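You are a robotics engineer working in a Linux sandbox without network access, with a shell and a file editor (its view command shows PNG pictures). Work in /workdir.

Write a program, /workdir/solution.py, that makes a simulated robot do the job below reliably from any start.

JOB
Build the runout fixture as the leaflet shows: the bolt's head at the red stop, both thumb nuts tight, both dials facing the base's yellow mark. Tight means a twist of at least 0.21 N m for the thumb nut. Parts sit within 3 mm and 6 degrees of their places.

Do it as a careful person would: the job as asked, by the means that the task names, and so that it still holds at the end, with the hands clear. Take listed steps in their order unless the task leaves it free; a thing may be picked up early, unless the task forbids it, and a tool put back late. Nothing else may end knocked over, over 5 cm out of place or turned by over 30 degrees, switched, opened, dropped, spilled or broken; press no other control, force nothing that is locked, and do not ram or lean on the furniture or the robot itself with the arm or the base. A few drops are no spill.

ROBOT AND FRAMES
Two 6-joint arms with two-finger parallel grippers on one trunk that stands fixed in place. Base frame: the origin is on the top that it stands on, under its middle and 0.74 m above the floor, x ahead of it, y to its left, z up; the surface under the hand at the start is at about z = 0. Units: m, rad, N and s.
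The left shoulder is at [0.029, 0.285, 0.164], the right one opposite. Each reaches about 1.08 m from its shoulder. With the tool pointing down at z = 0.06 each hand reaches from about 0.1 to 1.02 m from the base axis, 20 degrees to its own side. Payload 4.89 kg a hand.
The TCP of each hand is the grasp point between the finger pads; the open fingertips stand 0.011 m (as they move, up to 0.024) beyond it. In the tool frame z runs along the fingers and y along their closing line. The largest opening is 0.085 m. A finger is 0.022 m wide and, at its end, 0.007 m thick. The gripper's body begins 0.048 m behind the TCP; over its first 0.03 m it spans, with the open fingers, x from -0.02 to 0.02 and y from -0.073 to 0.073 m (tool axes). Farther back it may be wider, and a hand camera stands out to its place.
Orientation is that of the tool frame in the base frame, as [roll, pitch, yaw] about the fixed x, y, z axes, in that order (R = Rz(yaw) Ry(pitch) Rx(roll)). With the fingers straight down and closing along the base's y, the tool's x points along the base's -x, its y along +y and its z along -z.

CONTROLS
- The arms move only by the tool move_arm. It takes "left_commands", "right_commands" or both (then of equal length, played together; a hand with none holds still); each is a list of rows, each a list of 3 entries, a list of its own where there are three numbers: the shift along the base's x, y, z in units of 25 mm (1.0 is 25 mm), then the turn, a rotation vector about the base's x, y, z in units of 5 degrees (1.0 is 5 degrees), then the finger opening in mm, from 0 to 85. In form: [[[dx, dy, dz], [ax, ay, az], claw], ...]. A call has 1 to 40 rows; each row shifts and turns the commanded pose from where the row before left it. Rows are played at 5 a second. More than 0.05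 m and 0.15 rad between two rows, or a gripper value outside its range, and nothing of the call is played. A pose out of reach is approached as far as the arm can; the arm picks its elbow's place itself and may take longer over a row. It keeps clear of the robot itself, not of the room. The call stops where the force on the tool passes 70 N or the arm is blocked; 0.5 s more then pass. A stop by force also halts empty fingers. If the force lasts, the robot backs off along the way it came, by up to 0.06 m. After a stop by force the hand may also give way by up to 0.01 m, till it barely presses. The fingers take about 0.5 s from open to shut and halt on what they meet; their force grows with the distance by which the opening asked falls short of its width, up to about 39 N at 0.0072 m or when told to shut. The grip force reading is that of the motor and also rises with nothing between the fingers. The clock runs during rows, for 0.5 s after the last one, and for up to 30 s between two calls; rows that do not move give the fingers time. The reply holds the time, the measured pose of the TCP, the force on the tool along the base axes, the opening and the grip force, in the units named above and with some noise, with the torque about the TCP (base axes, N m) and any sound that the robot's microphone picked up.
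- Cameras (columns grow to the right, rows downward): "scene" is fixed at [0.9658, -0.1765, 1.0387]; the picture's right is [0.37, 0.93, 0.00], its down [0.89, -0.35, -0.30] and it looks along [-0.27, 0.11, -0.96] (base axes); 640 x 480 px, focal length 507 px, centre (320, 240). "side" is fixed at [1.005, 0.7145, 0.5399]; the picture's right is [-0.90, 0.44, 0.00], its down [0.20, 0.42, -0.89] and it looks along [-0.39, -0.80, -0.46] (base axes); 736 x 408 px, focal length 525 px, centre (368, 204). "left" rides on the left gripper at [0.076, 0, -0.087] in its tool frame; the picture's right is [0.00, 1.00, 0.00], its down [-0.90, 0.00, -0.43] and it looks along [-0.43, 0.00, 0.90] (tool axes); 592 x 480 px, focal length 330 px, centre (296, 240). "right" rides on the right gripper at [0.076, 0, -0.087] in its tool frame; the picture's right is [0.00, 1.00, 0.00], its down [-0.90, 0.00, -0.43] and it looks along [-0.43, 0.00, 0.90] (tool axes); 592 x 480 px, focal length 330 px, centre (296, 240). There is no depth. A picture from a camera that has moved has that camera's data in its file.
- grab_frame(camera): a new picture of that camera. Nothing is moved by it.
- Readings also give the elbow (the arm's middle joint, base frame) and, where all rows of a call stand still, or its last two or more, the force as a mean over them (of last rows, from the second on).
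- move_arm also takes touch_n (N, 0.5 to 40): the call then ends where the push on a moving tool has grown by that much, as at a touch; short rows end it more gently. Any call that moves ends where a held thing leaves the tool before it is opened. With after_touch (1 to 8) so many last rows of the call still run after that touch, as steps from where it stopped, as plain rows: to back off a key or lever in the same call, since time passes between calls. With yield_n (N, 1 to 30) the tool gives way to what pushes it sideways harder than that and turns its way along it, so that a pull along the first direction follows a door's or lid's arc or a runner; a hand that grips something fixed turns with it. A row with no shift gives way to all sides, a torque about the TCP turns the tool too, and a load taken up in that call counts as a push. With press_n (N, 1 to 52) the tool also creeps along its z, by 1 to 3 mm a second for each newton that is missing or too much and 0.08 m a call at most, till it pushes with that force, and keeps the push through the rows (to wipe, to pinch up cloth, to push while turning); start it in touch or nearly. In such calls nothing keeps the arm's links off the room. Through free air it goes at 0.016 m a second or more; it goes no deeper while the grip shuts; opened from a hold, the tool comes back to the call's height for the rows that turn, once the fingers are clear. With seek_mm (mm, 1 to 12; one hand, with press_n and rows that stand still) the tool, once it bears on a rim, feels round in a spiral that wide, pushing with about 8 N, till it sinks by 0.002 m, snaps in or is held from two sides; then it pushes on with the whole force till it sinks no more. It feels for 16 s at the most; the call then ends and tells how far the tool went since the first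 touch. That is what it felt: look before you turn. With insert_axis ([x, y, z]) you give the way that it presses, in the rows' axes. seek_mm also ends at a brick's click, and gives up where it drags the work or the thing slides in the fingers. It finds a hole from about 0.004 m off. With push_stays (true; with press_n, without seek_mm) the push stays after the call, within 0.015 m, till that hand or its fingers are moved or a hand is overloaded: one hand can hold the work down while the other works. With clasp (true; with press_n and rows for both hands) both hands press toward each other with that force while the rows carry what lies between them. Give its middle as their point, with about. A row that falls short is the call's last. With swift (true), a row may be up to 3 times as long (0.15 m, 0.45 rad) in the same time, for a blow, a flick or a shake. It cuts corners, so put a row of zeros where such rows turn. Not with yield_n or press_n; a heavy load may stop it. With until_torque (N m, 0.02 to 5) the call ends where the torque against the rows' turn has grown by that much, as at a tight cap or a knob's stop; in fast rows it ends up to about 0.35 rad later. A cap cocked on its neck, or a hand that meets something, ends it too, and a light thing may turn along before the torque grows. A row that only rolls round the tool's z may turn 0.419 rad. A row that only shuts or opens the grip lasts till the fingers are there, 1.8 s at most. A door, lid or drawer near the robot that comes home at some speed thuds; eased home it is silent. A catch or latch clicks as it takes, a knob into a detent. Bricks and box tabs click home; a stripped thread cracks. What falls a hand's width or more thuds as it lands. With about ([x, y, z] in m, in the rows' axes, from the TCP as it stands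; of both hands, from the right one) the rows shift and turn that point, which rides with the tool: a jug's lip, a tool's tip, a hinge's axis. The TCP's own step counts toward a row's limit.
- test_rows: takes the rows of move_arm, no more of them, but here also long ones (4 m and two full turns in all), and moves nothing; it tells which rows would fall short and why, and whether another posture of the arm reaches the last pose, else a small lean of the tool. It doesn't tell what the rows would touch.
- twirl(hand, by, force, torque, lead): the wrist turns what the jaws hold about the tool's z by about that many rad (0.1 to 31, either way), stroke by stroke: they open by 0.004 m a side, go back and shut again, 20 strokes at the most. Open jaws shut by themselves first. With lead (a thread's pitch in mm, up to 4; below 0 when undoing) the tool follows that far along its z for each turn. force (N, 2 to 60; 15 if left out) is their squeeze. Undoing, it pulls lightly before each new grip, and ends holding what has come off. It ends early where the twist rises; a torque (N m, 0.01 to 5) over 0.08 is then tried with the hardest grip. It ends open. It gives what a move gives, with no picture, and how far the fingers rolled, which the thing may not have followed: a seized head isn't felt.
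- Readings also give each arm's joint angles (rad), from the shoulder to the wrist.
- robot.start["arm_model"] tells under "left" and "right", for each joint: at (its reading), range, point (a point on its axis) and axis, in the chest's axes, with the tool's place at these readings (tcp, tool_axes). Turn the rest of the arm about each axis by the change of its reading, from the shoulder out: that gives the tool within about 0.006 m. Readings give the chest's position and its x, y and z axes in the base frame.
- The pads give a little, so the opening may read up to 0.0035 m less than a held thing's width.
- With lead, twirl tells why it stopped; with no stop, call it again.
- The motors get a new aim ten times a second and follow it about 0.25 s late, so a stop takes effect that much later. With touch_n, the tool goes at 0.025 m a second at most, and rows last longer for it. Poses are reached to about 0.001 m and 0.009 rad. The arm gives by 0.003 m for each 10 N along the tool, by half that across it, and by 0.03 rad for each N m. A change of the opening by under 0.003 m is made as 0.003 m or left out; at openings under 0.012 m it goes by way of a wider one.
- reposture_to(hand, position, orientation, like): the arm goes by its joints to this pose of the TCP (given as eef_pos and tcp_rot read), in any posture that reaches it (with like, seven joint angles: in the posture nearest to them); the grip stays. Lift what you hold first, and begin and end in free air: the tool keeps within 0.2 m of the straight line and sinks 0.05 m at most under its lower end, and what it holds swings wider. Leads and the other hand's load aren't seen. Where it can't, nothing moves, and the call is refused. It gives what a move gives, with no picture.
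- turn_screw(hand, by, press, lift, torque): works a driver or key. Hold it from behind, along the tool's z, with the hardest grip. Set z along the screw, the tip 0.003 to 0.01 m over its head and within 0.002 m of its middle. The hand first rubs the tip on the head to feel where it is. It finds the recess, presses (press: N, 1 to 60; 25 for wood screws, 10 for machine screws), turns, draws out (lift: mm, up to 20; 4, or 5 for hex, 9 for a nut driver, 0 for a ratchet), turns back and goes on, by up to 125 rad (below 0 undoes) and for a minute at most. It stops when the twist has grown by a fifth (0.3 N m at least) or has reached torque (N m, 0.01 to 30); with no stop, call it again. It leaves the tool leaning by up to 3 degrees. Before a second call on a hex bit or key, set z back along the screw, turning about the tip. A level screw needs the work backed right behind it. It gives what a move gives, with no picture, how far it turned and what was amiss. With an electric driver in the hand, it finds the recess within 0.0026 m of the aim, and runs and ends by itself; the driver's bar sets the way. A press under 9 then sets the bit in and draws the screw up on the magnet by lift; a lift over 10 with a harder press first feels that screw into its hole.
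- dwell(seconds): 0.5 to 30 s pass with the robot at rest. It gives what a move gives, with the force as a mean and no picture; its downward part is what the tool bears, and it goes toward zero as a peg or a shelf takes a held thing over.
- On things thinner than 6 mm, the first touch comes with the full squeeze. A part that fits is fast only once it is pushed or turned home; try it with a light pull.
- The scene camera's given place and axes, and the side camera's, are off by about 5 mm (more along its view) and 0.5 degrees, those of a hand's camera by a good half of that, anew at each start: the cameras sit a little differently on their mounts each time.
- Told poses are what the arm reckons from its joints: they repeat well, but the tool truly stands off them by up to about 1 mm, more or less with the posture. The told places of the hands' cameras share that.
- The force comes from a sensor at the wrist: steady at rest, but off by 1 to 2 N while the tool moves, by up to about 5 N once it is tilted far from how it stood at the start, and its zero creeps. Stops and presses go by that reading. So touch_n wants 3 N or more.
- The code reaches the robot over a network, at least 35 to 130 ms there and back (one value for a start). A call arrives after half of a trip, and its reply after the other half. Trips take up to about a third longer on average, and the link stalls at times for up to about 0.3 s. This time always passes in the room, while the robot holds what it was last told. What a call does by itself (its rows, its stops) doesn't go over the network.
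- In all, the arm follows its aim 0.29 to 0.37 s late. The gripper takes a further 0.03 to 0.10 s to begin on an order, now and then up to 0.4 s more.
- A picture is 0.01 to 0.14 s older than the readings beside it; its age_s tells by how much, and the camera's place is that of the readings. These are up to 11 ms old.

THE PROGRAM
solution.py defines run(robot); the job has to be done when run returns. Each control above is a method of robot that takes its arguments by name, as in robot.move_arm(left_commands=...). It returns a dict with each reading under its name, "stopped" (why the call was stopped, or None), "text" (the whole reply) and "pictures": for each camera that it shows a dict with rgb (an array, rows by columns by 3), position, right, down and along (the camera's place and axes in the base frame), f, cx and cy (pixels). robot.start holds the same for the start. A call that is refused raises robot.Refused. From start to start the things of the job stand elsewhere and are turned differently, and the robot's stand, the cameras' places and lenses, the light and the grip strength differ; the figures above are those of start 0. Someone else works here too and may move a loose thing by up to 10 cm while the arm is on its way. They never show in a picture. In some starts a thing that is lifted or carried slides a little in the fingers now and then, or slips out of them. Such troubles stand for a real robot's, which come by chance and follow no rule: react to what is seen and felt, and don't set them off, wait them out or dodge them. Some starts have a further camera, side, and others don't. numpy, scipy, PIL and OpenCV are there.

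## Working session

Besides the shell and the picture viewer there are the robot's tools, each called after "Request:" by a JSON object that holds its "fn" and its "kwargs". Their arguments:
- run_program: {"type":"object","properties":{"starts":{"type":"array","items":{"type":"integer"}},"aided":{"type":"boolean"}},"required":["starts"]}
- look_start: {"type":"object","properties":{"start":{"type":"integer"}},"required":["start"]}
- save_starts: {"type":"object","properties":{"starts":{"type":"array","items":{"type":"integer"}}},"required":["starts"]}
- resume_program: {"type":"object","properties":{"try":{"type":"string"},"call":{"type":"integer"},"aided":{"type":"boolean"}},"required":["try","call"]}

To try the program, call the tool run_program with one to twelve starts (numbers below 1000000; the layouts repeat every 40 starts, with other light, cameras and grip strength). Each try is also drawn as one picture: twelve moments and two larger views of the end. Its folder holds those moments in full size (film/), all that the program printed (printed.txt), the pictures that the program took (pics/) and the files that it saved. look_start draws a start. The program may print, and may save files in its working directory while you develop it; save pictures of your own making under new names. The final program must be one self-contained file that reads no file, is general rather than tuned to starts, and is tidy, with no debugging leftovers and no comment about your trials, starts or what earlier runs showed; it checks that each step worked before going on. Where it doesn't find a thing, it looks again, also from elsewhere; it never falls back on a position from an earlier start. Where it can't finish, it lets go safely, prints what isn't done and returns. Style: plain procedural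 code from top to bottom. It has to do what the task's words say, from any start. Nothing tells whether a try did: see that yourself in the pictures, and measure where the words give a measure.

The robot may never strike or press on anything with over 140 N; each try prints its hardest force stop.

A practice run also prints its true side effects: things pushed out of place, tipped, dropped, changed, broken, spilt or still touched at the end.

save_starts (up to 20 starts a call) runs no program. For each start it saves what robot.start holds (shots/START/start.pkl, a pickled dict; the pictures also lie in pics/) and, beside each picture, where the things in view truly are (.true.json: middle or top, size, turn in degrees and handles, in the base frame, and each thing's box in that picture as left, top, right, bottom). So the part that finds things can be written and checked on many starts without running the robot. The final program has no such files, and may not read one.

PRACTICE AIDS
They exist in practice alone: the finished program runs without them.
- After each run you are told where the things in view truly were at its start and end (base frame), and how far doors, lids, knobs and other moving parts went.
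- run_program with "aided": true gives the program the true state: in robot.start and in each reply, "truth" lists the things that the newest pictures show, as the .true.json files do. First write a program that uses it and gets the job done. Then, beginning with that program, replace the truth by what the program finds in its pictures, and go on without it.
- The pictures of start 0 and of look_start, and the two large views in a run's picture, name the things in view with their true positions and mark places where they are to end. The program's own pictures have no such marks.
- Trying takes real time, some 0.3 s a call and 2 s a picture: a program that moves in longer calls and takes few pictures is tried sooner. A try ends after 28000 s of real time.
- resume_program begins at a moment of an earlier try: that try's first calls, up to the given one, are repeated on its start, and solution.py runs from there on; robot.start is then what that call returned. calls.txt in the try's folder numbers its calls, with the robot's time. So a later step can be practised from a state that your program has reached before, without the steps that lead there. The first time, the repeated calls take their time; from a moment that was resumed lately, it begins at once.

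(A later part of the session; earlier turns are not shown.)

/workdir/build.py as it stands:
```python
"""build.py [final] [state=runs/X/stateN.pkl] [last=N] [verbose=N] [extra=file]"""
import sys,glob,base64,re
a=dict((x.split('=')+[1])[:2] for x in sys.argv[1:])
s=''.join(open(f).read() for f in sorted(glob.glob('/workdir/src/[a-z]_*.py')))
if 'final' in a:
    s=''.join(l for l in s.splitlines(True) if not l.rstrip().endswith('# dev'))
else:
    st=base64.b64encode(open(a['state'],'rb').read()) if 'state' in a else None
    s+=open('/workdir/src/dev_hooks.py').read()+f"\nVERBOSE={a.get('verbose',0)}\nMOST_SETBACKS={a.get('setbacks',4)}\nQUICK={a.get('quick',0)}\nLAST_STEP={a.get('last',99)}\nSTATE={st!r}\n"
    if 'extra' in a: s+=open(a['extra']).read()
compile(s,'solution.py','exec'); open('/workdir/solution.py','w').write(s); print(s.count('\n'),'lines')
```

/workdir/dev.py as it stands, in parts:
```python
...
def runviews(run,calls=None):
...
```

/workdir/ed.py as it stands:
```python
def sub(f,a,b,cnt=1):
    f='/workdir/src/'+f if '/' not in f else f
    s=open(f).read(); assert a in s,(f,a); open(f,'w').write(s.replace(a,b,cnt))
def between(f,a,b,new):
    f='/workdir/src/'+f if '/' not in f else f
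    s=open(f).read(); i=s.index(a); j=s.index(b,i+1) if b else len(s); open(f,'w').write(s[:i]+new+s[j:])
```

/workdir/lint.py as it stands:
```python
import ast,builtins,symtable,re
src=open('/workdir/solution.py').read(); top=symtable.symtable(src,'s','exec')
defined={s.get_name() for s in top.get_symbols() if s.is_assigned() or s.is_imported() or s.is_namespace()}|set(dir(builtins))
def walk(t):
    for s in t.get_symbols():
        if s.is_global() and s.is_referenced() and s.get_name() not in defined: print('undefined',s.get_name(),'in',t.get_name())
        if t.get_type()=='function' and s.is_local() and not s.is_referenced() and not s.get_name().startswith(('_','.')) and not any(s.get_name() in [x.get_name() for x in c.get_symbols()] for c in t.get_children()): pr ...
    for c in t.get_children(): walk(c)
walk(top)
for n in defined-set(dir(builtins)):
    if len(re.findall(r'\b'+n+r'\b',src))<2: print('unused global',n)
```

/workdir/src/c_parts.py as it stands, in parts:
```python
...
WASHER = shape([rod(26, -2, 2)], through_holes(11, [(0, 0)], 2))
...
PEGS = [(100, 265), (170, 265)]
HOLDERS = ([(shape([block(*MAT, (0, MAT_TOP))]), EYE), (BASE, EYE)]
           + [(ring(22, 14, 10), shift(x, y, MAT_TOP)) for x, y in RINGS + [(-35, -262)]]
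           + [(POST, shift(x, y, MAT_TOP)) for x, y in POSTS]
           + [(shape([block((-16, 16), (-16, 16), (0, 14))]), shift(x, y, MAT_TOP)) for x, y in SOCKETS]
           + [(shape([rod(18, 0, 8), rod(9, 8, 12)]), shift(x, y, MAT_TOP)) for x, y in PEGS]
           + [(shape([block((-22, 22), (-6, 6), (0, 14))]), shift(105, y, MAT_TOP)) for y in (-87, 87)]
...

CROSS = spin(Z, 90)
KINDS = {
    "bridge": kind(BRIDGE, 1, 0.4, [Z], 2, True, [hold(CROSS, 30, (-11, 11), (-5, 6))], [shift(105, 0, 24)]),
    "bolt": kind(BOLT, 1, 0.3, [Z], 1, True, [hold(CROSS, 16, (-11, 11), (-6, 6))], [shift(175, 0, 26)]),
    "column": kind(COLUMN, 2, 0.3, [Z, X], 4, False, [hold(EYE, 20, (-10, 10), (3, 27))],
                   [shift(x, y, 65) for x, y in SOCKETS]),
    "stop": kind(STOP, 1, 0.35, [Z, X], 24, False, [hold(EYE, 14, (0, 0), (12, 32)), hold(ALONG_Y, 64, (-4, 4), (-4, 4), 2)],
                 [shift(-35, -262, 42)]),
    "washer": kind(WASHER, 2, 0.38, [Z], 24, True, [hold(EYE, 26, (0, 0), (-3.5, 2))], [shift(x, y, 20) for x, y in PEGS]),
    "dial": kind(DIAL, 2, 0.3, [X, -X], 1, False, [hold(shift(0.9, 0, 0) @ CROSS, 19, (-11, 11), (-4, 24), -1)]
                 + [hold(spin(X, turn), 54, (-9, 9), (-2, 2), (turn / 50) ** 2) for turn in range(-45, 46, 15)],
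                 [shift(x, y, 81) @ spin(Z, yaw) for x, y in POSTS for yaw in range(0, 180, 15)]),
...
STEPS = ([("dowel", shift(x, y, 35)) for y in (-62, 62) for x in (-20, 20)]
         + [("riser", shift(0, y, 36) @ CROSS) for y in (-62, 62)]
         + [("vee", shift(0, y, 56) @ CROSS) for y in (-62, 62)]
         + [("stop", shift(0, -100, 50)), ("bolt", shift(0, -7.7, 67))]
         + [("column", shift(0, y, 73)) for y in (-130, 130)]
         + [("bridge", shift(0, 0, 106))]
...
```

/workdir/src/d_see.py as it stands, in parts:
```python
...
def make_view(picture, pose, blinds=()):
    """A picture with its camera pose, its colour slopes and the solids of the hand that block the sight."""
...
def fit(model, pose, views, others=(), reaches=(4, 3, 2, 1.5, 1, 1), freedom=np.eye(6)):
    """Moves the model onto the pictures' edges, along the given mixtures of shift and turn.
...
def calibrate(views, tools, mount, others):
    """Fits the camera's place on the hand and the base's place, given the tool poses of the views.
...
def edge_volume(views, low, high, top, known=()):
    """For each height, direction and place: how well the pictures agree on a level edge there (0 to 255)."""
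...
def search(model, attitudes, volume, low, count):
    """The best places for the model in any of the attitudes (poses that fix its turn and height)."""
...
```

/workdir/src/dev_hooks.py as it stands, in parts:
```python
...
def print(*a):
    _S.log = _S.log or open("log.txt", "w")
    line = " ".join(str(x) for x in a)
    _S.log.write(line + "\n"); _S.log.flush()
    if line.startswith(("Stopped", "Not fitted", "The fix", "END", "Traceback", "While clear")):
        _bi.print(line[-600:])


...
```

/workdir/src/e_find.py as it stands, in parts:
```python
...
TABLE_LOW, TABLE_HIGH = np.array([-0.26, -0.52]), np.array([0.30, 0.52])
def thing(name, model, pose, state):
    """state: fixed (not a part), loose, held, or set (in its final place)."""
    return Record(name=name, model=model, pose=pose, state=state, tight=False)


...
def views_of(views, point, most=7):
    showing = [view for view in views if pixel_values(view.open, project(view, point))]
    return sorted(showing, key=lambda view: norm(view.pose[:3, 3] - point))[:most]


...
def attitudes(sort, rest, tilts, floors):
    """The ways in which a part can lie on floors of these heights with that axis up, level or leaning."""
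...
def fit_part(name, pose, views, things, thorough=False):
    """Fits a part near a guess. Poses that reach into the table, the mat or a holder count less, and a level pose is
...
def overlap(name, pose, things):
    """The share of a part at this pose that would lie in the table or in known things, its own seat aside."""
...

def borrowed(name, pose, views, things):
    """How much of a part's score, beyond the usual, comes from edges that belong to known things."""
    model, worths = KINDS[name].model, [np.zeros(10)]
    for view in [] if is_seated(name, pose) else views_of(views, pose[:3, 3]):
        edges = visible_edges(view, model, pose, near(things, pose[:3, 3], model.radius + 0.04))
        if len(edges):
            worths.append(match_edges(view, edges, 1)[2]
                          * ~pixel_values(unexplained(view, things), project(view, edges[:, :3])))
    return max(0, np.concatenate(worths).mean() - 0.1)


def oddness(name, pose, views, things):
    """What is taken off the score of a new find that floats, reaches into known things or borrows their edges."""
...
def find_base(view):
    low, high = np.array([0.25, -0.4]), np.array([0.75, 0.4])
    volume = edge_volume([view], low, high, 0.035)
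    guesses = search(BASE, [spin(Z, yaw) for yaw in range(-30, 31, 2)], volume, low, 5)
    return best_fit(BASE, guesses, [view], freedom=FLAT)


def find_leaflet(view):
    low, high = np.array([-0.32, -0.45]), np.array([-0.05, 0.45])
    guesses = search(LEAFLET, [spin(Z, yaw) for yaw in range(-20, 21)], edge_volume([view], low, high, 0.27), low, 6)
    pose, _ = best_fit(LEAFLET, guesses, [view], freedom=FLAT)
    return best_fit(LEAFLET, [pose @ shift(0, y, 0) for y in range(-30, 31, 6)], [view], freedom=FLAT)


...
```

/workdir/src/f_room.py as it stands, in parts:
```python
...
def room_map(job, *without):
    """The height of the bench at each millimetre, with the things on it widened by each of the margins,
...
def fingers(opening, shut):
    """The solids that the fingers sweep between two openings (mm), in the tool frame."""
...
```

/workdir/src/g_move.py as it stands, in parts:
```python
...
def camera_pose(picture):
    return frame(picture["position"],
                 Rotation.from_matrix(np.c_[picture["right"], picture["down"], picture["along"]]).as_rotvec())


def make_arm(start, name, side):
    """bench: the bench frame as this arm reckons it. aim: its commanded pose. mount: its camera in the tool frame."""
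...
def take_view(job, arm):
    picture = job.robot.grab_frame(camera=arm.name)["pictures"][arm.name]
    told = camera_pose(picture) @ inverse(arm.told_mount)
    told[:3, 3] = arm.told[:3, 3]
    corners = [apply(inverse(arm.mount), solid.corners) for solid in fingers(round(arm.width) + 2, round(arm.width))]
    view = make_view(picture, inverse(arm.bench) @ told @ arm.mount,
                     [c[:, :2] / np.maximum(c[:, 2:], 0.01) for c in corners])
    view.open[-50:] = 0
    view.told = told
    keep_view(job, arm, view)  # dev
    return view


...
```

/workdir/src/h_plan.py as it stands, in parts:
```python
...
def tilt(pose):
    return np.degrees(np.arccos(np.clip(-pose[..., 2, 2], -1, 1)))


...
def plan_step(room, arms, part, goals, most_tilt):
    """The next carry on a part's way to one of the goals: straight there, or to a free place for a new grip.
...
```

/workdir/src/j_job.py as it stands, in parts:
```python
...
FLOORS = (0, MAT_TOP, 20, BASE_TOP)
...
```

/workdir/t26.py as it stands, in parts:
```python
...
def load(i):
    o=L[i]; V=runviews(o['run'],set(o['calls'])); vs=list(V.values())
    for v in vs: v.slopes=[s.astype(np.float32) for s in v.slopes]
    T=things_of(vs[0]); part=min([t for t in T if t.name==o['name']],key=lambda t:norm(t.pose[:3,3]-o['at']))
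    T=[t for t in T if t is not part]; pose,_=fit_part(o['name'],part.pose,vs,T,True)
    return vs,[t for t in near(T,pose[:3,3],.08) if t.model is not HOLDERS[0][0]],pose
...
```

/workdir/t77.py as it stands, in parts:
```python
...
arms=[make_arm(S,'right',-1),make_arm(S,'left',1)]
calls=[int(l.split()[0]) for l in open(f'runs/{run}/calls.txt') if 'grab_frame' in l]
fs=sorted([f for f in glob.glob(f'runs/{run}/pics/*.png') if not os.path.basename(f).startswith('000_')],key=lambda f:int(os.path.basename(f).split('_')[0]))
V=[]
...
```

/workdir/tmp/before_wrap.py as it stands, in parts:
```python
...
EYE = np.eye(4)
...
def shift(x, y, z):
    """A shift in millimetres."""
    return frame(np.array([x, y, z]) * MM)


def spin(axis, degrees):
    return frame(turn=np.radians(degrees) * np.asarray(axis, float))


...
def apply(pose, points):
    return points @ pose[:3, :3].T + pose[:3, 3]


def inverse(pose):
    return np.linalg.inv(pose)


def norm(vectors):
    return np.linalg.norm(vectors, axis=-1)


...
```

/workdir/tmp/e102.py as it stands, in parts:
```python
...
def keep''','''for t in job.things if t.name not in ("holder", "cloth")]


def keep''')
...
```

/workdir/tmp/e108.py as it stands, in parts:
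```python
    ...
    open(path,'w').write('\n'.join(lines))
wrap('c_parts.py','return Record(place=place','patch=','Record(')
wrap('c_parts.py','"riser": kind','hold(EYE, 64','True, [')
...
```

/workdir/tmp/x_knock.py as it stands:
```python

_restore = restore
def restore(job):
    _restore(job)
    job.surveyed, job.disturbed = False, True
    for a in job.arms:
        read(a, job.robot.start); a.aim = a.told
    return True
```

View /workdir/tmp/b.png

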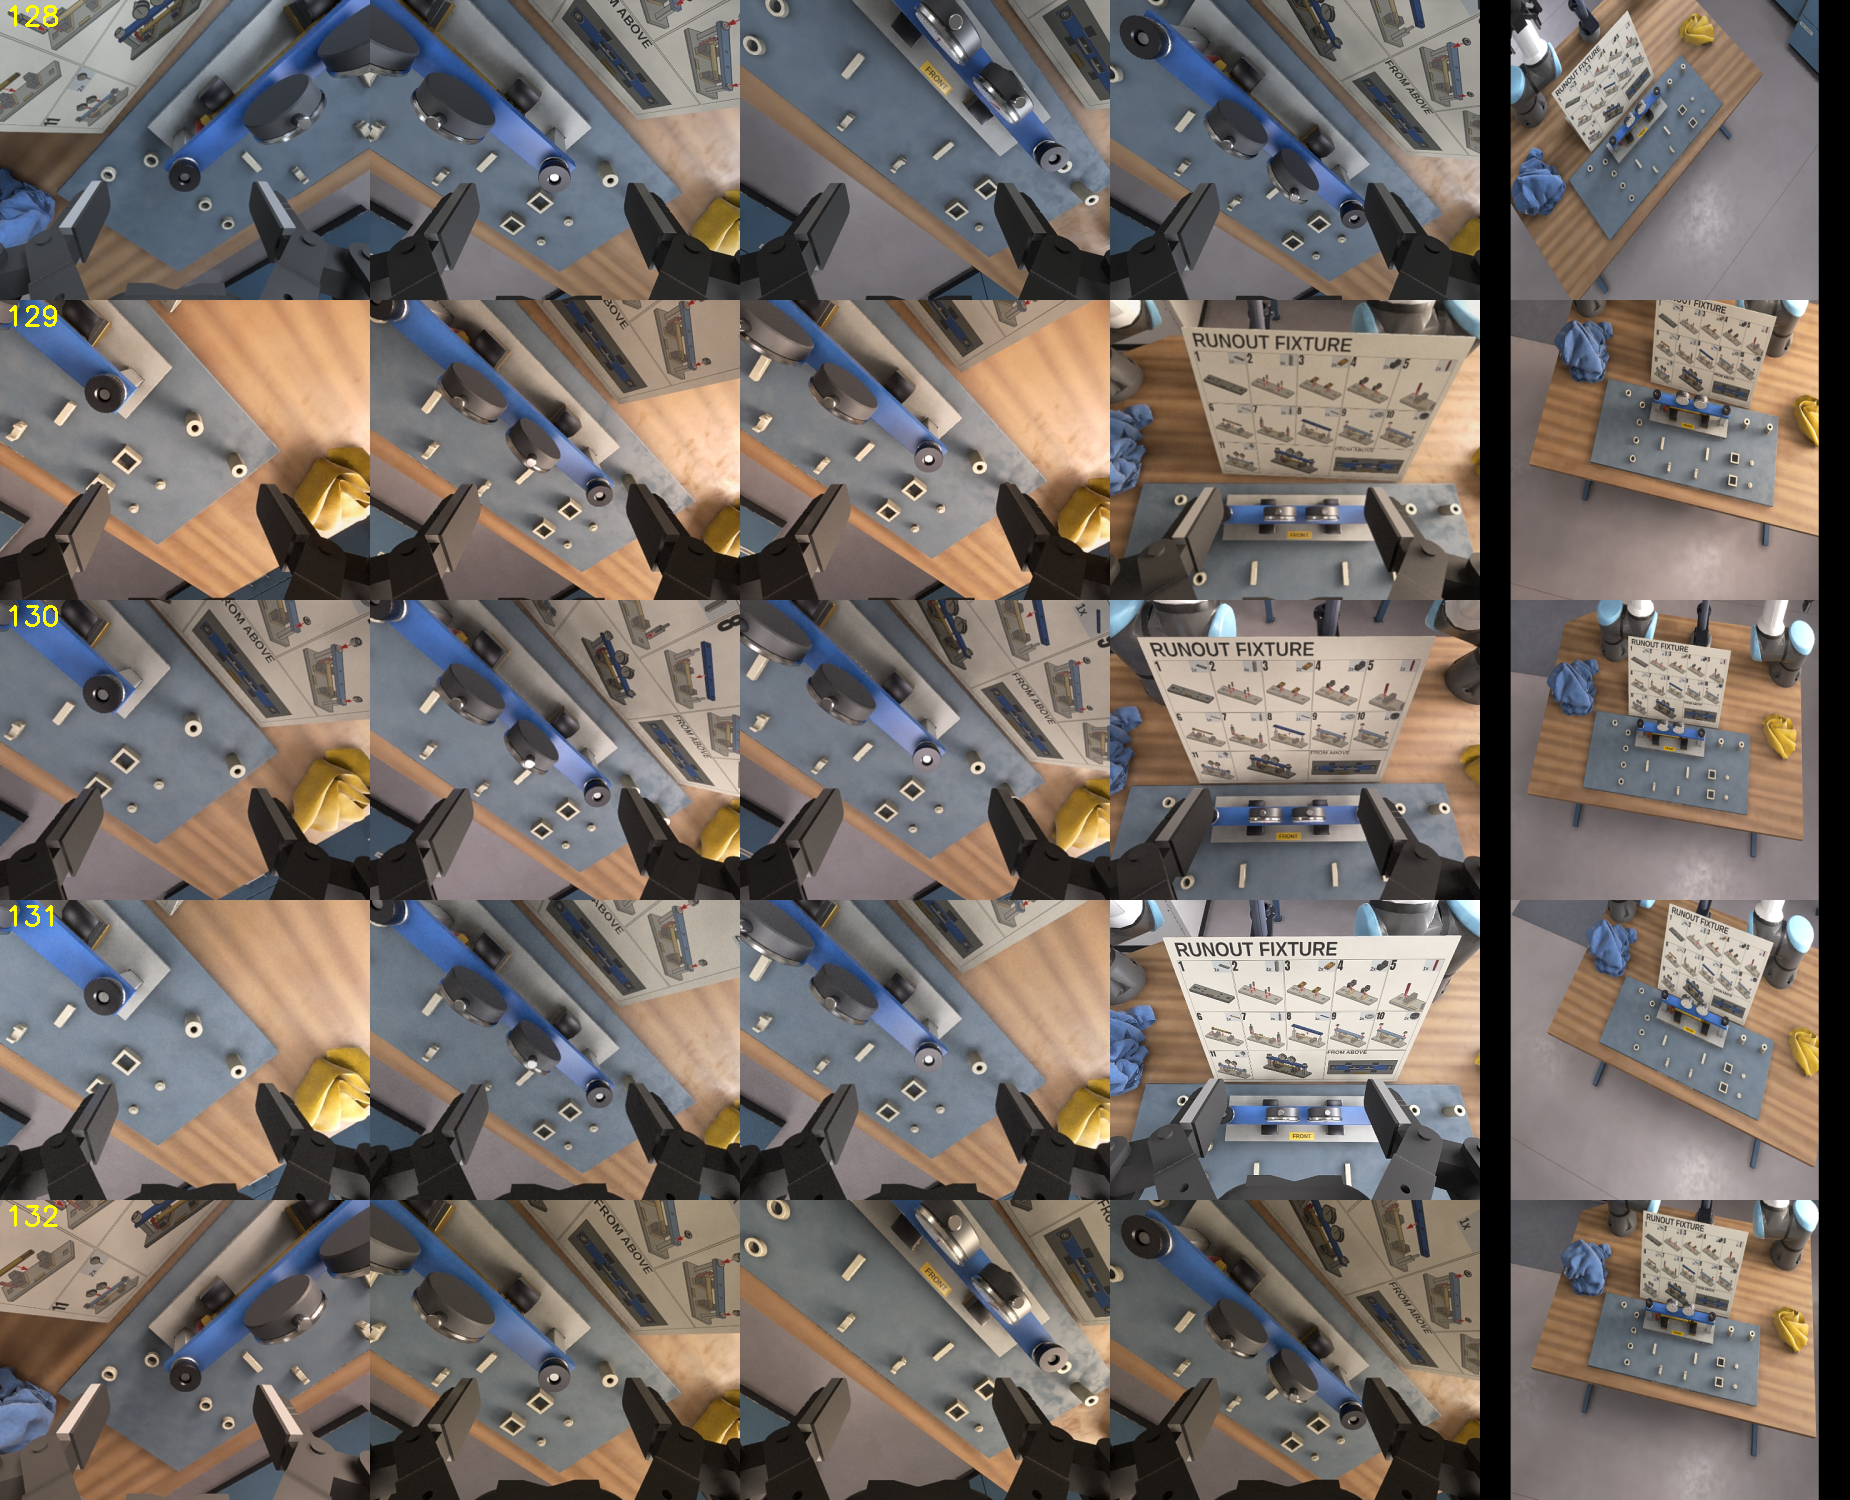

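View /workdir/tmp/a.png

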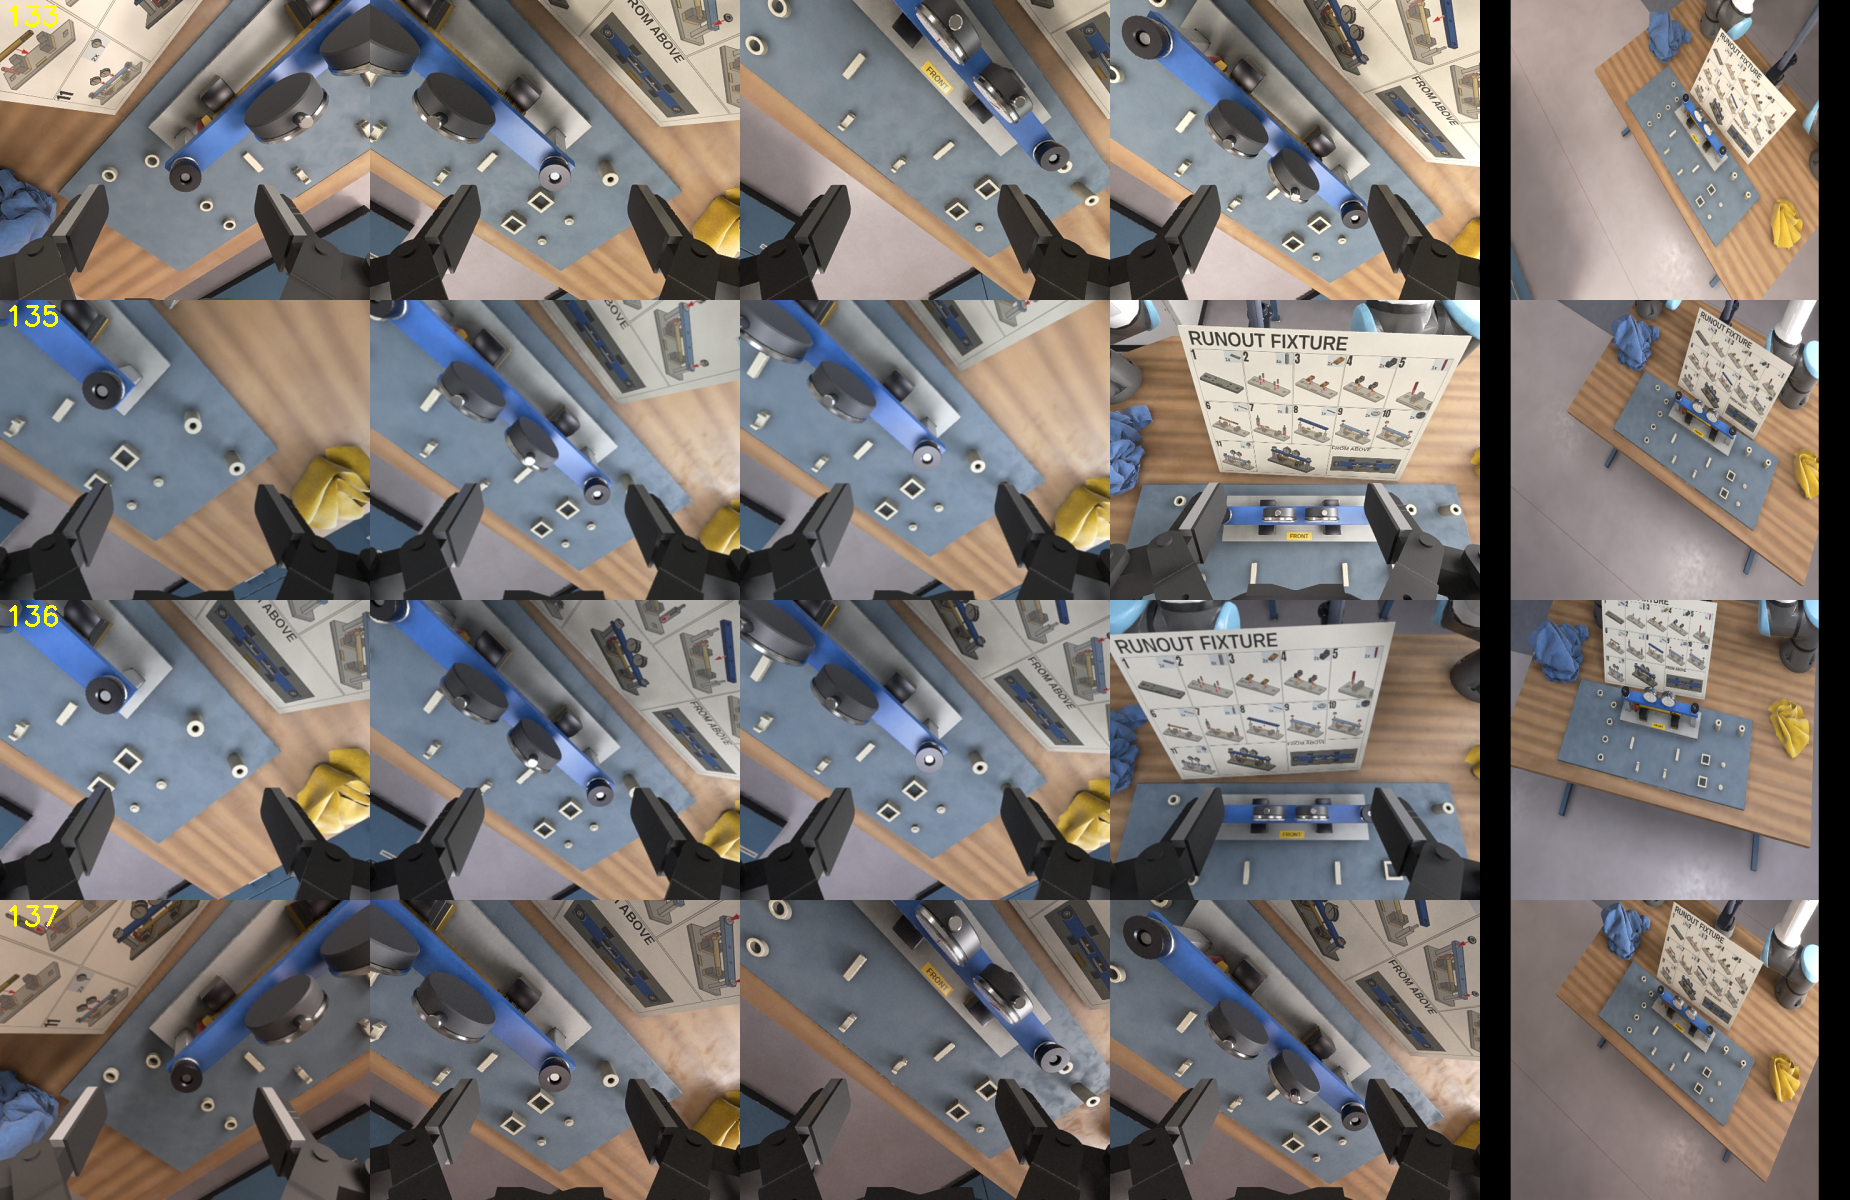

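```bash
cd /workdir; cat > t79.py <<'EOF'
"""t79.py run x y z size lo hi [every]: crops of the pictures of a final-build run round a point of the robot's frame (m)"""
import sys,glob,os,json,numpy as np,cv2
from PIL import Image
run=sys.argv[1]; P=np.array(list(map(float,sys.argv[2:5]))); r=float(sys.argv[5]); lo,hi=int(sys.argv[6]),int(sys.argv[7]); ev=int((sys.argv+[1])[8])
calls=[int(l.split()[0]) for l in open(f'runs/{run}/calls.txt') if 'grab_frame' in l]
fs=sorted([f for f in glob.glob(f'runs/{run}/pics/*.png') if not os.path.basename(f).startswith('000_')],key=lambda f:int(os.path.basename(f).split('_')[0]))
ims=[]
for c,f in zip(calls,fs):
    if lo<=c<=hi:
        j=json.load(open(f[:-4]+'.json')); d=P-j['position']; z=d@j['along']; p=np.array([d@j['right'],d@j['down']])*j['f']/z+[j['cx'],j['cy']]
        if z>0 and 15<p[0]<577 and 15<p[1]<420 and z<0.33:
            k=100/(r*j['f']/z); im=cv2.warpAffine(np.array(Image.open(f))[...,:3],np.array([[k,0,100-p[0]*k],[0,k,100-p[1]*k]]),(200,200),flags=cv2.INTER_CUBIC)
            cv2.putText(im,str(c),(3,16),0,.55,(255,255,0),2); ims.append(im)
ims=ims[::ev][:48]
while len(ims)%8: ims.append(ims[0]*0)
Image.fromarray(np.vstack([np.hstack(ims[i:i+8]) for i in range(0,len(ims),8)])).save('tmp/a.png')
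EOF
python t79.py 037_start134 0.53 0.163 0.019 0.045 1 702 2
```

```text
(no output)
```

View /workdir/tmp/a.png

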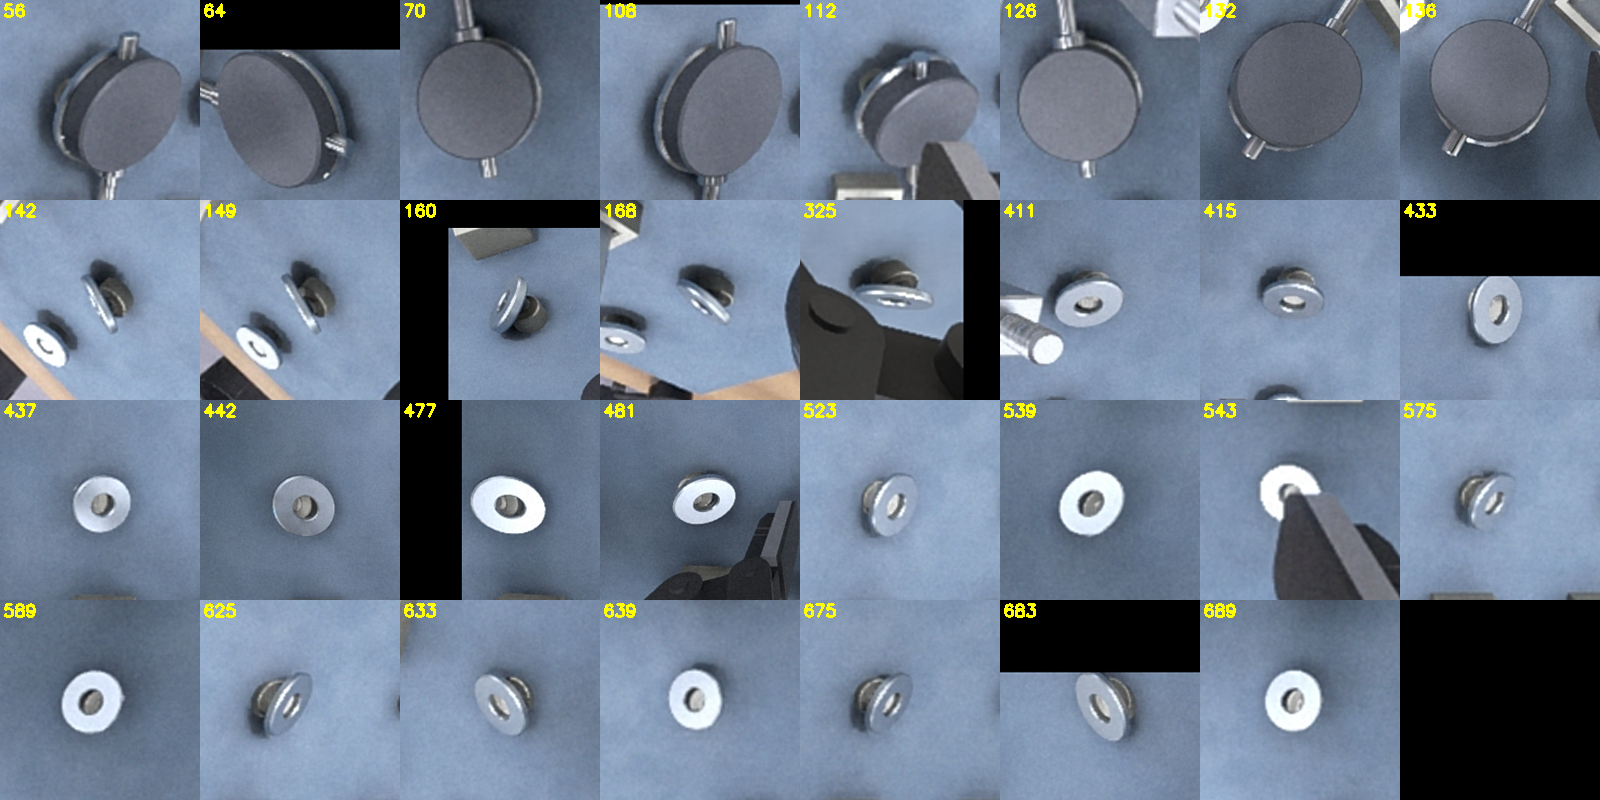

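Request:
{"fn": "save_starts", "kwargs": {"starts": [134]}}

```text
shots/134: start.pkl, pics/000_scene.true.json, pics/000_right.true.json, pics/000_left.true.json, pics/000_side.true.json
```

```bash
cd /workdir; cat > fin.py <<'EOF'
"""views of a final-build run, calibrated offline"""
from dev import *
import json
def final_views(run,start,keep,n=78):
    S=pickle.load(open(f'shots/{start}/start.pkl','rb'))
    arms=[make_arm(S,'right',-1),make_arm(S,'left',1)]
    calls=[int(l.split()[0]) for l in open(f'runs/{run}/calls.txt') if 'grab_frame' in l]
    fs=sorted([f for f in glob.glob(f'runs/{run}/pics/*.png') if not os.path.basename(f).startswith('000_')],key=lambda f:int(os.path.basename(f).split('_')[0]))
    V=[]
    for c,f in zip(calls,fs):
        if c>n and not keep(c): continue
        j=json.load(open(f[:-4]+'.json')); j['rgb']=np.array(Image.open(f))[...,:3].copy(); a=arms['left' in f]
        corners=[apply(inverse(a.mount),s.corners) for s in fingers(87,85)]
        v=make_view(j,camera_pose(j),[k[:,:2]/np.maximum(k[:,2:],.01) for k in corners]); v.open[-50:]=0
        v.told=camera_pose(j)@inverse(a.told_mount); v.arm=a; v.call=c; V.append(v)
    b0,s=find_base(V[0])
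    for a in arms:
        vs=[v for v in V if v.arm is a and v.call<=n]
        a.mount,b,s=calibrate(vs,[inverse(b0)@v.told for v in vs],a.told_mount,[]); a.bench=b0@b
        a.pose=inverse(a.bench)@a.told
    for v in V: v.pose=inverse(v.arm.bench)@v.told@v.arm.mount
    job=Record(things=[thing('holder',m,p,'fixed') for m,p in HOLDERS],doubted=[],shunned=[],searches=[],arms=arms)
    return job,[v for v in V if keep(v.call)]
EOF
cat > t80.py <<'EOF'
from fin import *
job,V=final_views('037_start134',134,lambda c:495<c<560)
print([v.call for v in V]); V=[v for v in V if v.arm.name=='left']
sort=KINDS['washer']
for g in [shift(100,265,20),shift(105,263,19)@spin(Y,30),shift(105,263,19)@spin(Y,45)]:
    for th in False,True:
        p,s=fit_part('washer',g,V,job.things,th)
        print(p[:3,3]*1000,p[:3,2]*100,round(s,2),'raw',round(fit(WASHER,p,views_of(V,p[:3,3]))[1],2),'overlap',round(overlap('washer',p,job.things),2),'odd',round(oddness('washer',p,V,job.things),2),'borrowed',round(borrowed('washer',p,V,job.things),2))
low=np.array([0.0,0.15]); vol=edge_volume(V,TABLE_LOW,TABLE_HIGH,0.09,job.things)
for p in search(WASHER,attitudes(sort,Z,(0,15,30,45),FLOORS),vol,TABLE_LOW,16):
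    if norm(p[:2,3]-[.105,.263])<.02: q,s=fit_part('washer',p,V,job.things); print('guess',p[:3,3]*1000,p[:3,2]*100,overlap('washer',p,job.things),q[:3,3]*1000,s)
EOF
time python t80.py
```

```text
[496, 498, 500, 502, 504, 506, 508, 510, 512, 514, 516, 518, 521, 523, 525, 527, 529, 531, 533, 535, 537, 539, 541, 543, 546, 548, 550, 552, 554, 556, 558]
[102.8 264.4  20. ] [  0.  -0. 100.] 0.3 raw 0.42 overlap 0.0 odd 0.0 borrowed 0
[105.2 262.9  18.5] [ 47.6 -19.   85.8] 0.52 raw 0.52 overlap 0.01 odd 0.2 borrowed 0.2
[105.1 262.8  18.5] [ 48.  -18.7  85.7] 0.52 raw 0.52 overlap 0.01 odd 0.21 borrowed 0.21
[105.1 262.8  18.5] [ 47.9 -18.8  85.7] 0.52 raw 0.52 overlap 0.01 odd 0.2 borrowed 0.2
[105.1 262.8  18.5] [ 47.2 -18.9  86.1] 0.52 raw 0.52 overlap 0.01 odd 0.2 borrowed 0.2
[105.1 262.8  18.5] [ 47.8 -18.5  85.8] 0.52 raw 0.52 overlap 0.01 odd 0.21 borrowed 0.21
real	0m12.746s
user	0m12.616s
sys	0m0.354s
```

```bash
cd /workdir; cat > tmp/e111.py <<'EOF'
from ed import *
sub('c_parts.py','''CROSS = spin(Z, 90)
''','''CROSS = spin(Z, 90)
ASKEW_ON_PEG = [spin(Z, yaw) @ shift(5, 0, -1.5) @ spin(Y, 30) for yaw in range(0, 360, 45)]
''')
sub('c_parts.py','''(-3.5, 2))], [shift(x, y, 20) for x, y in PEGS]),
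''','''(-3.5, 2))],
                   [shift(x, y, 20) @ way for x, y in PEGS for way in [EYE] + ASKEW_ON_PEG]),
''')
EOF
PYTHONPATH=. python tmp/e111.py; cat > t81.py <<'EOF'
from fin import *
def best_at_pegs(job,V):
    out=[]
    for x,y in PEGS:
        f=[fit_part('washer',h,V,job.things) for h in KINDS['washer'].homes if abs(h[0,3]*1000-x)<10]
        f=[(s-oddness('washer',p,V,job.things),p) for p,s in f if s>0.25] or [(0,EYE)]
        s,p=max(f,key=lambda e:e[0]); out.append(f'{s:.2f} {p[:3,3]*1000} tilt {np.degrees(np.arccos(min(1,abs(p[2,2])))):.0f}')
    return ' | '.join(out)
job,V=final_views('037_start134',134,lambda c:c>495 or 40<c<79)
print('survey',best_at_pegs(job,[v for v in V if v.call<79]))
for lo in 495,545,595,645: print(lo,best_at_pegs(job,[v for v in V if lo<v.call<lo+50]),flush=True)
W=[v for v in V if 495<v.call<545]
pose=max((fit_part('washer',h,W,job.things) for h in KINDS['washer'].homes),key=lambda e:e[1])[0]
part=thing('washer',WASHER,pose,'loose'); job.things+=[thing(n,KINDS[n].model,g,'set') for n,g in STEPS[:14]]+[part]
pl=plan_step(room_map(job,part),job.arms,part,[shift(0,130,120)@t for t in KINDS['washer'].turns],0)
print(pl.arm.name,pl.final,pl.cost,tilt(pl.start@pl.grip),tilt(pl.goal@pl.grip),pl.opening)
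for run in '028_start34','028_start35','028_start36','028_start38','028_start39','028_start56','028_start67','026_start29':
    D=pickle.load(open(f'runs/{run}/views.pkl','rb'))
    first=[d['call'] for d in D if sum(n=='washer' and s=='set' for n,p,s in d['things'])==2]
    j=Record(things=[thing('holder',m,p,'fixed') for m,p in HOLDERS])
    if first: print(run,'empty',best_at_pegs(j,list(runviews(run,lambda d:d['call']>=first[0] and not d['load']).values())),flush=True)
EOF
time python t81.py
```

```text
survey 0.00 [0. 0. 0.] tilt 0 | 0.60 [170.3 264.7  20. ] tilt 0
495 0.52 [105.2 262.9  18.5] tilt 31 | 0.26 [171.3 266.8  20. ] tilt 0
545 0.56 [105.4 263.3  18.3] tilt 31 | 0.00 [0. 0. 0.] tilt 0
595 0.53 [105.2 263.2  18.9] tilt 32 | 0.00 [0. 0. 0.] tilt 0
645 0.55 [105.3 262.9  18.4] tilt 31 | 0.00 [0. 0. 0.] tilt 0
left True 1.7745731888180156 30.83519654812027 0.0 40
028_start34 empty 0.00 [0. 0. 0.] tilt 0 | 0.00 [0. 0. 0.] tilt 0
028_start35 empty 0.00 [0. 0. 0.] tilt 0 | 0.00 [0. 0. 0.] tilt 0
028_start36 empty 0.00 [0. 0. 0.] tilt 0 | 0.27 [165.3 266.6  18.5] tilt 0
028_start38 empty 0.00 [0. 0. 0.] tilt 0 | 0.00 [0. 0. 0.] tilt 0
028_start39 empty 0.00 [0. 0. 0.] tilt 0 | 0.00 [0. 0. 0.] tilt 0
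028_start56 empty 0.00 [0. 0. 0.] tilt 0 | 0.00 [0. 0. 0.] tilt 0
028_start67 empty 0.00 [0. 0. 0.] tilt 0 | 0.00 [0. 0. 0.] tilt 0
real	0m28.935s
user	0m28.097s
sys	0m0.674s
```

```bash
cd /workdir; sed -n 488,498p runs/037_start134/calls.txt; cat > t82.py <<'EOF'
from fin import *
job,V=final_views('037_start134',134,lambda c:c<8)
leaf=find_leaflet(V[1])[0]
st=dict(calls=494,things=[(n,g,'set') for n,g in STEPS[:14]]+[('leaflet',leaf,'fixed')],cloths=[],searches=[],doubted=[],shunned=[],home=job.arms[0].bench@leaf,arms=[{k:v for k,v in vars(a).items() if k!='load'} for a in job.arms])
pickle.dump(st,open('tmp/state134.pkl','wb')); print(leaf[:3,3]*1000)
EOF
python t82.py; python build.py state=tmp/state134.pkl last=15 setbacks=3 extra=tmp/x_knock.py
```

```text
488 780.0 s move_arm
489 782.2 s move_arm
490 783.1 s move_arm
491 784.4 s move_arm
492 786.0 s move_arm
493 786.0 s grab_frame
494 792.6 s move_arm
495 798.0 s move_arm
496 798.1 s grab_frame
497 799.8 s move_arm
498 799.9 s grab_frame
[-92.9  -0.5   0. ]
2126 lines
```

Request:
{"fn": "resume_program", "kwargs": {"try": "037_start134", "call": 494, "aided": true}}

```text
start 134: the program ran to its end; ended at 1011 s after 121 calls; force stops 0; side effects: none; picture: runs/039_start134/film.png
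truly, at the start (base frame, m): dowel pin middle [0.604, -0.328, 0.027], turned -124.0 degrees; dowel pin middle [0.656, -0.362, 0.017], turned 14.0 degrees; dowel pin middle [0.505, -0.315, 0.027], turned -76.0 degrees; dowel pin middle [0.42, -0.295, 0.027], turned 90.0 degrees; riser block middle [0.374, -0.419, 0.016], turned -28.0 degrees; vee block middle [0.632, -0.425, 0.024], turned 146.0 degrees; riser block middle [0.485, -0.362, 0.016], turned 90.0 degrees; vee block middle [0.449, -0.511, 0.014], turned 88.0 degrees; end stop middle [0.39, -0.362, 0.042], turned 90.0 degrees; long test bolt middle [0.601, -0.1, 0.026], turned -180.0 degrees; gauge bridge middle [0.53, -0.1, 0.024], turned 90.0 degrees; square column middle [0.595, 0.097, 0.065], turned 90.0 degrees; thick washer middle [0.595, 0.165, 0.02], turned 90.0 degrees; square column middle [0.525, 0.097, 0.065], turned 90.0 degrees; dial gauge middle [0.542, 0.145, 0.024], turned -165.0 degrees; dial gauge middle [0.47, 0.307, 0.01], turned 154.0 degrees
truly, at the end (base frame, m): dowel pin middle [0.405, -0.038, 0.035], turned -132.0 degrees; dowel pin middle [0.445, -0.038, 0.035], turned 8.0 degrees; dowel pin middle [0.445, -0.162, 0.035], turned -73.0 degrees; dowel pin middle [0.405, -0.162, 0.035], turned 93.0 degrees; riser block middle [0.425, -0.038, 0.036], turned -90.0 degrees; vee block middle [0.425, -0.162, 0.056], turned 90.0 degrees; riser block middle [0.425, -0.162, 0.036], turned 90.0 degrees; vee block middle [0.425, -0.038, 0.056], turned 90.0 degrees; end stop middle [0.425, -0.2, 0.05], turned 20.0 degrees; long test bolt middle [0.425, -0.108, 0.067], turned 180.0 degrees; gauge bridge middle [0.425, -0.1, 0.106], turned 90.0 degrees; square column middle [0.425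, 0.03, 0.073], turned 90.0 degrees; thick washer middle [0.425, -0.23, 0.114], turned 90.0 degrees; square column middle [0.425, -0.23, 0.073], turned 0.0 degrees; thick washer middle [0.425, 0.03, 0.114], turned 111.0 degrees; dial gauge middle [0.41, 0.215, 0.065], turned 136.0 degrees
Not fitted: nut, nut, dial, dial.
END call 615 t1011 cpu79 setbacks 0 mem 590 cores 2
```

```bash
cd /workdir; cut -c1-190 runs/039_start134/log.txt | grep -v TRUE | tail -32; python build.py final; python lint.py | grep -i undefined; awk 'length>126' solution.py; cp solution.py final_v3.py; diff final_v2.py final_v3.py
```

```text
base [ 424.7 -101.4    0. ] [ 0.   0.  -0.3] 0.5406545663173692
  #499 t801 located leaflet at[-90.6  97.4   0. ] d[ 2.4 97.9  0.4] r[0.  0.  0.3] s0.49
calibrated right [425.3 -99.9  -0.3] [0. 0. 1.] [-1.5  2.   0.3 -1.5 -2.5 -1.9] 0.7709067070640989
calibrated left [424.6 -99.8  -1.6] [0.  0.  0.4] [ 4.1  0.2 -5.1 -3.6 -5.3 -0. ] 0.7297000852980613
  #572 t898 found (odd 0.00) dial at[-15.1 224.7  81. ] d[0. 0. 0.] r[0. 0. 0.] s0.55 up[-0.  0.  1.]
  #572 t898 found (odd 0.00) dial at[-15.4 314.6  81. ] d[0. 0. 0.] r[0. 0. 0.] s0.55 up[-0. -0.  1.]
  #572 t898 found (odd 0.00) washer at[105.3 262.8  18.8] d[0. 0. 0.] r[0. 0. 0.] s0.54 up[-0.5 -0.   0.9]
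  #572 t898 found (odd 0.00) nut at[233.8 350.5   8. ] d[0. 0. 0.] r[0. 0. 0.] s0.67 up[-0. -0.  1.]
  #572 t898 found (odd 0.00) nut at[ 75.1 337.9  18. ] d[0. 0. 0.] r[0. 0. 0.] s0.60 up[-0. -0.  1.]
CHECKPOINT call 572 done 14 t898 cpu68 missing []
  #578 t934 located bridge at[  0.2  -0.1 105.7] d[ 0.2 -0.1 -0.3] r[-0.2  0.8 -0.3] s0.62
  #585 t946 located washer at[  -0.8 -129.6  115.1] d[-0.8  0.4  1.1] r[ -3.7   1.6 134. ] s0.53
  #592 t963 located washer at[105.  262.6  20. ] d[-0.3 -0.2  1.3] r[0.3 0.7 6.3] s0.47
plan washer left True 1.8 32.0 0.0 26 40 42 [-9.  0. 20.]
  #594 t967 glance washer at[104.9 262.6  20. ] d[-0.1 -0.1  0. ] r[-0.   0.  -3.9] s0.54
  #595 t969 l n8 {'touch_n': 4} at[108.6 263.4  39.2] err[-0.2 -0.5  1.4] F[-0.1 -0.8  1.8] T[12. -5. -9.] g0.1 w39.9 stopped in row 8 (left hand): the force on the tool changed by as much a
  #600 t976 slide washer at[-7.6  0.  18.4] d[0. 0. 0.] r[0. 0. 0.] s0.55
  #601 t979 l n10 {'touch_n': 4} at[ -6.2 134.1 136.9] err[0.4 0.3 1.5] F[0.  0.1 0.1] T[-4. -1.  3.] g30.9 w27.4 stopped in row 10 (left hand): the force on the tool changed by as much as w
  #601 t979 lowered washer at[ -6.2 134.1 136.9] d[ 0.4  0.3 -1.5] r[-0.1 -0.1  0.1] s0.00
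  #605 t982 glance washer at[  0.5 130.1 114. ] d[0.5 0.1 0. ] r[ 0.   0.  -1.2] s0.46
CHECKPOINT call 605 done 15 t982 cpu77 missing []
  #608 t991 l n13 {'touch_n': 6} at[-177.2  335.5  141.3] err[ 0.4 -0.7 -0.4] F[-0.2 -0.4  0.1] T[ 10.   0. -13.] g0.0 w84.7  
  #609 t996 l n23 {'touch_n': 12} at[-177.2  221.   141.7] err[ 0.4 -0.9 -0. ] F[0.4 0.2 0.5] T[ 11.   1. -14.] g0.4 w85.1  
  #612 t1003 located leaflet at[-90.    0.1   0. ] d[0.6 2.9 0. ] r[0. 0. 0.] s0.52
Not fitted: nut, nut, dial, dial.
END call 615 t1011 cpu79 setbacks 0 mem 590 cores 2
1955 lines
255a256
> ASKEW_ON_PEG = [spin(Z, yaw) @ shift(5, 0, -1.5) @ spin(Y, 30) for yaw in range(0, 360, 45)]
263c264,265
<     "washer": kind(WASHER, 2, 0.38, [Z], 24, True, [hold(EYE, 26, (0, 0), (-3.5, 2))], [shift(x, y, 20) for x, y in PEGS]),
---
>     "washer": kind(WASHER, 2, 0.38, [Z], 24, True, [hold(EYE, 26, (0, 0), (-3.5, 2))],
>                    [shift(x, y, 20) @ way for x, y in PEGS for way in [EYE] + ASKEW_ON_PEG]),
```

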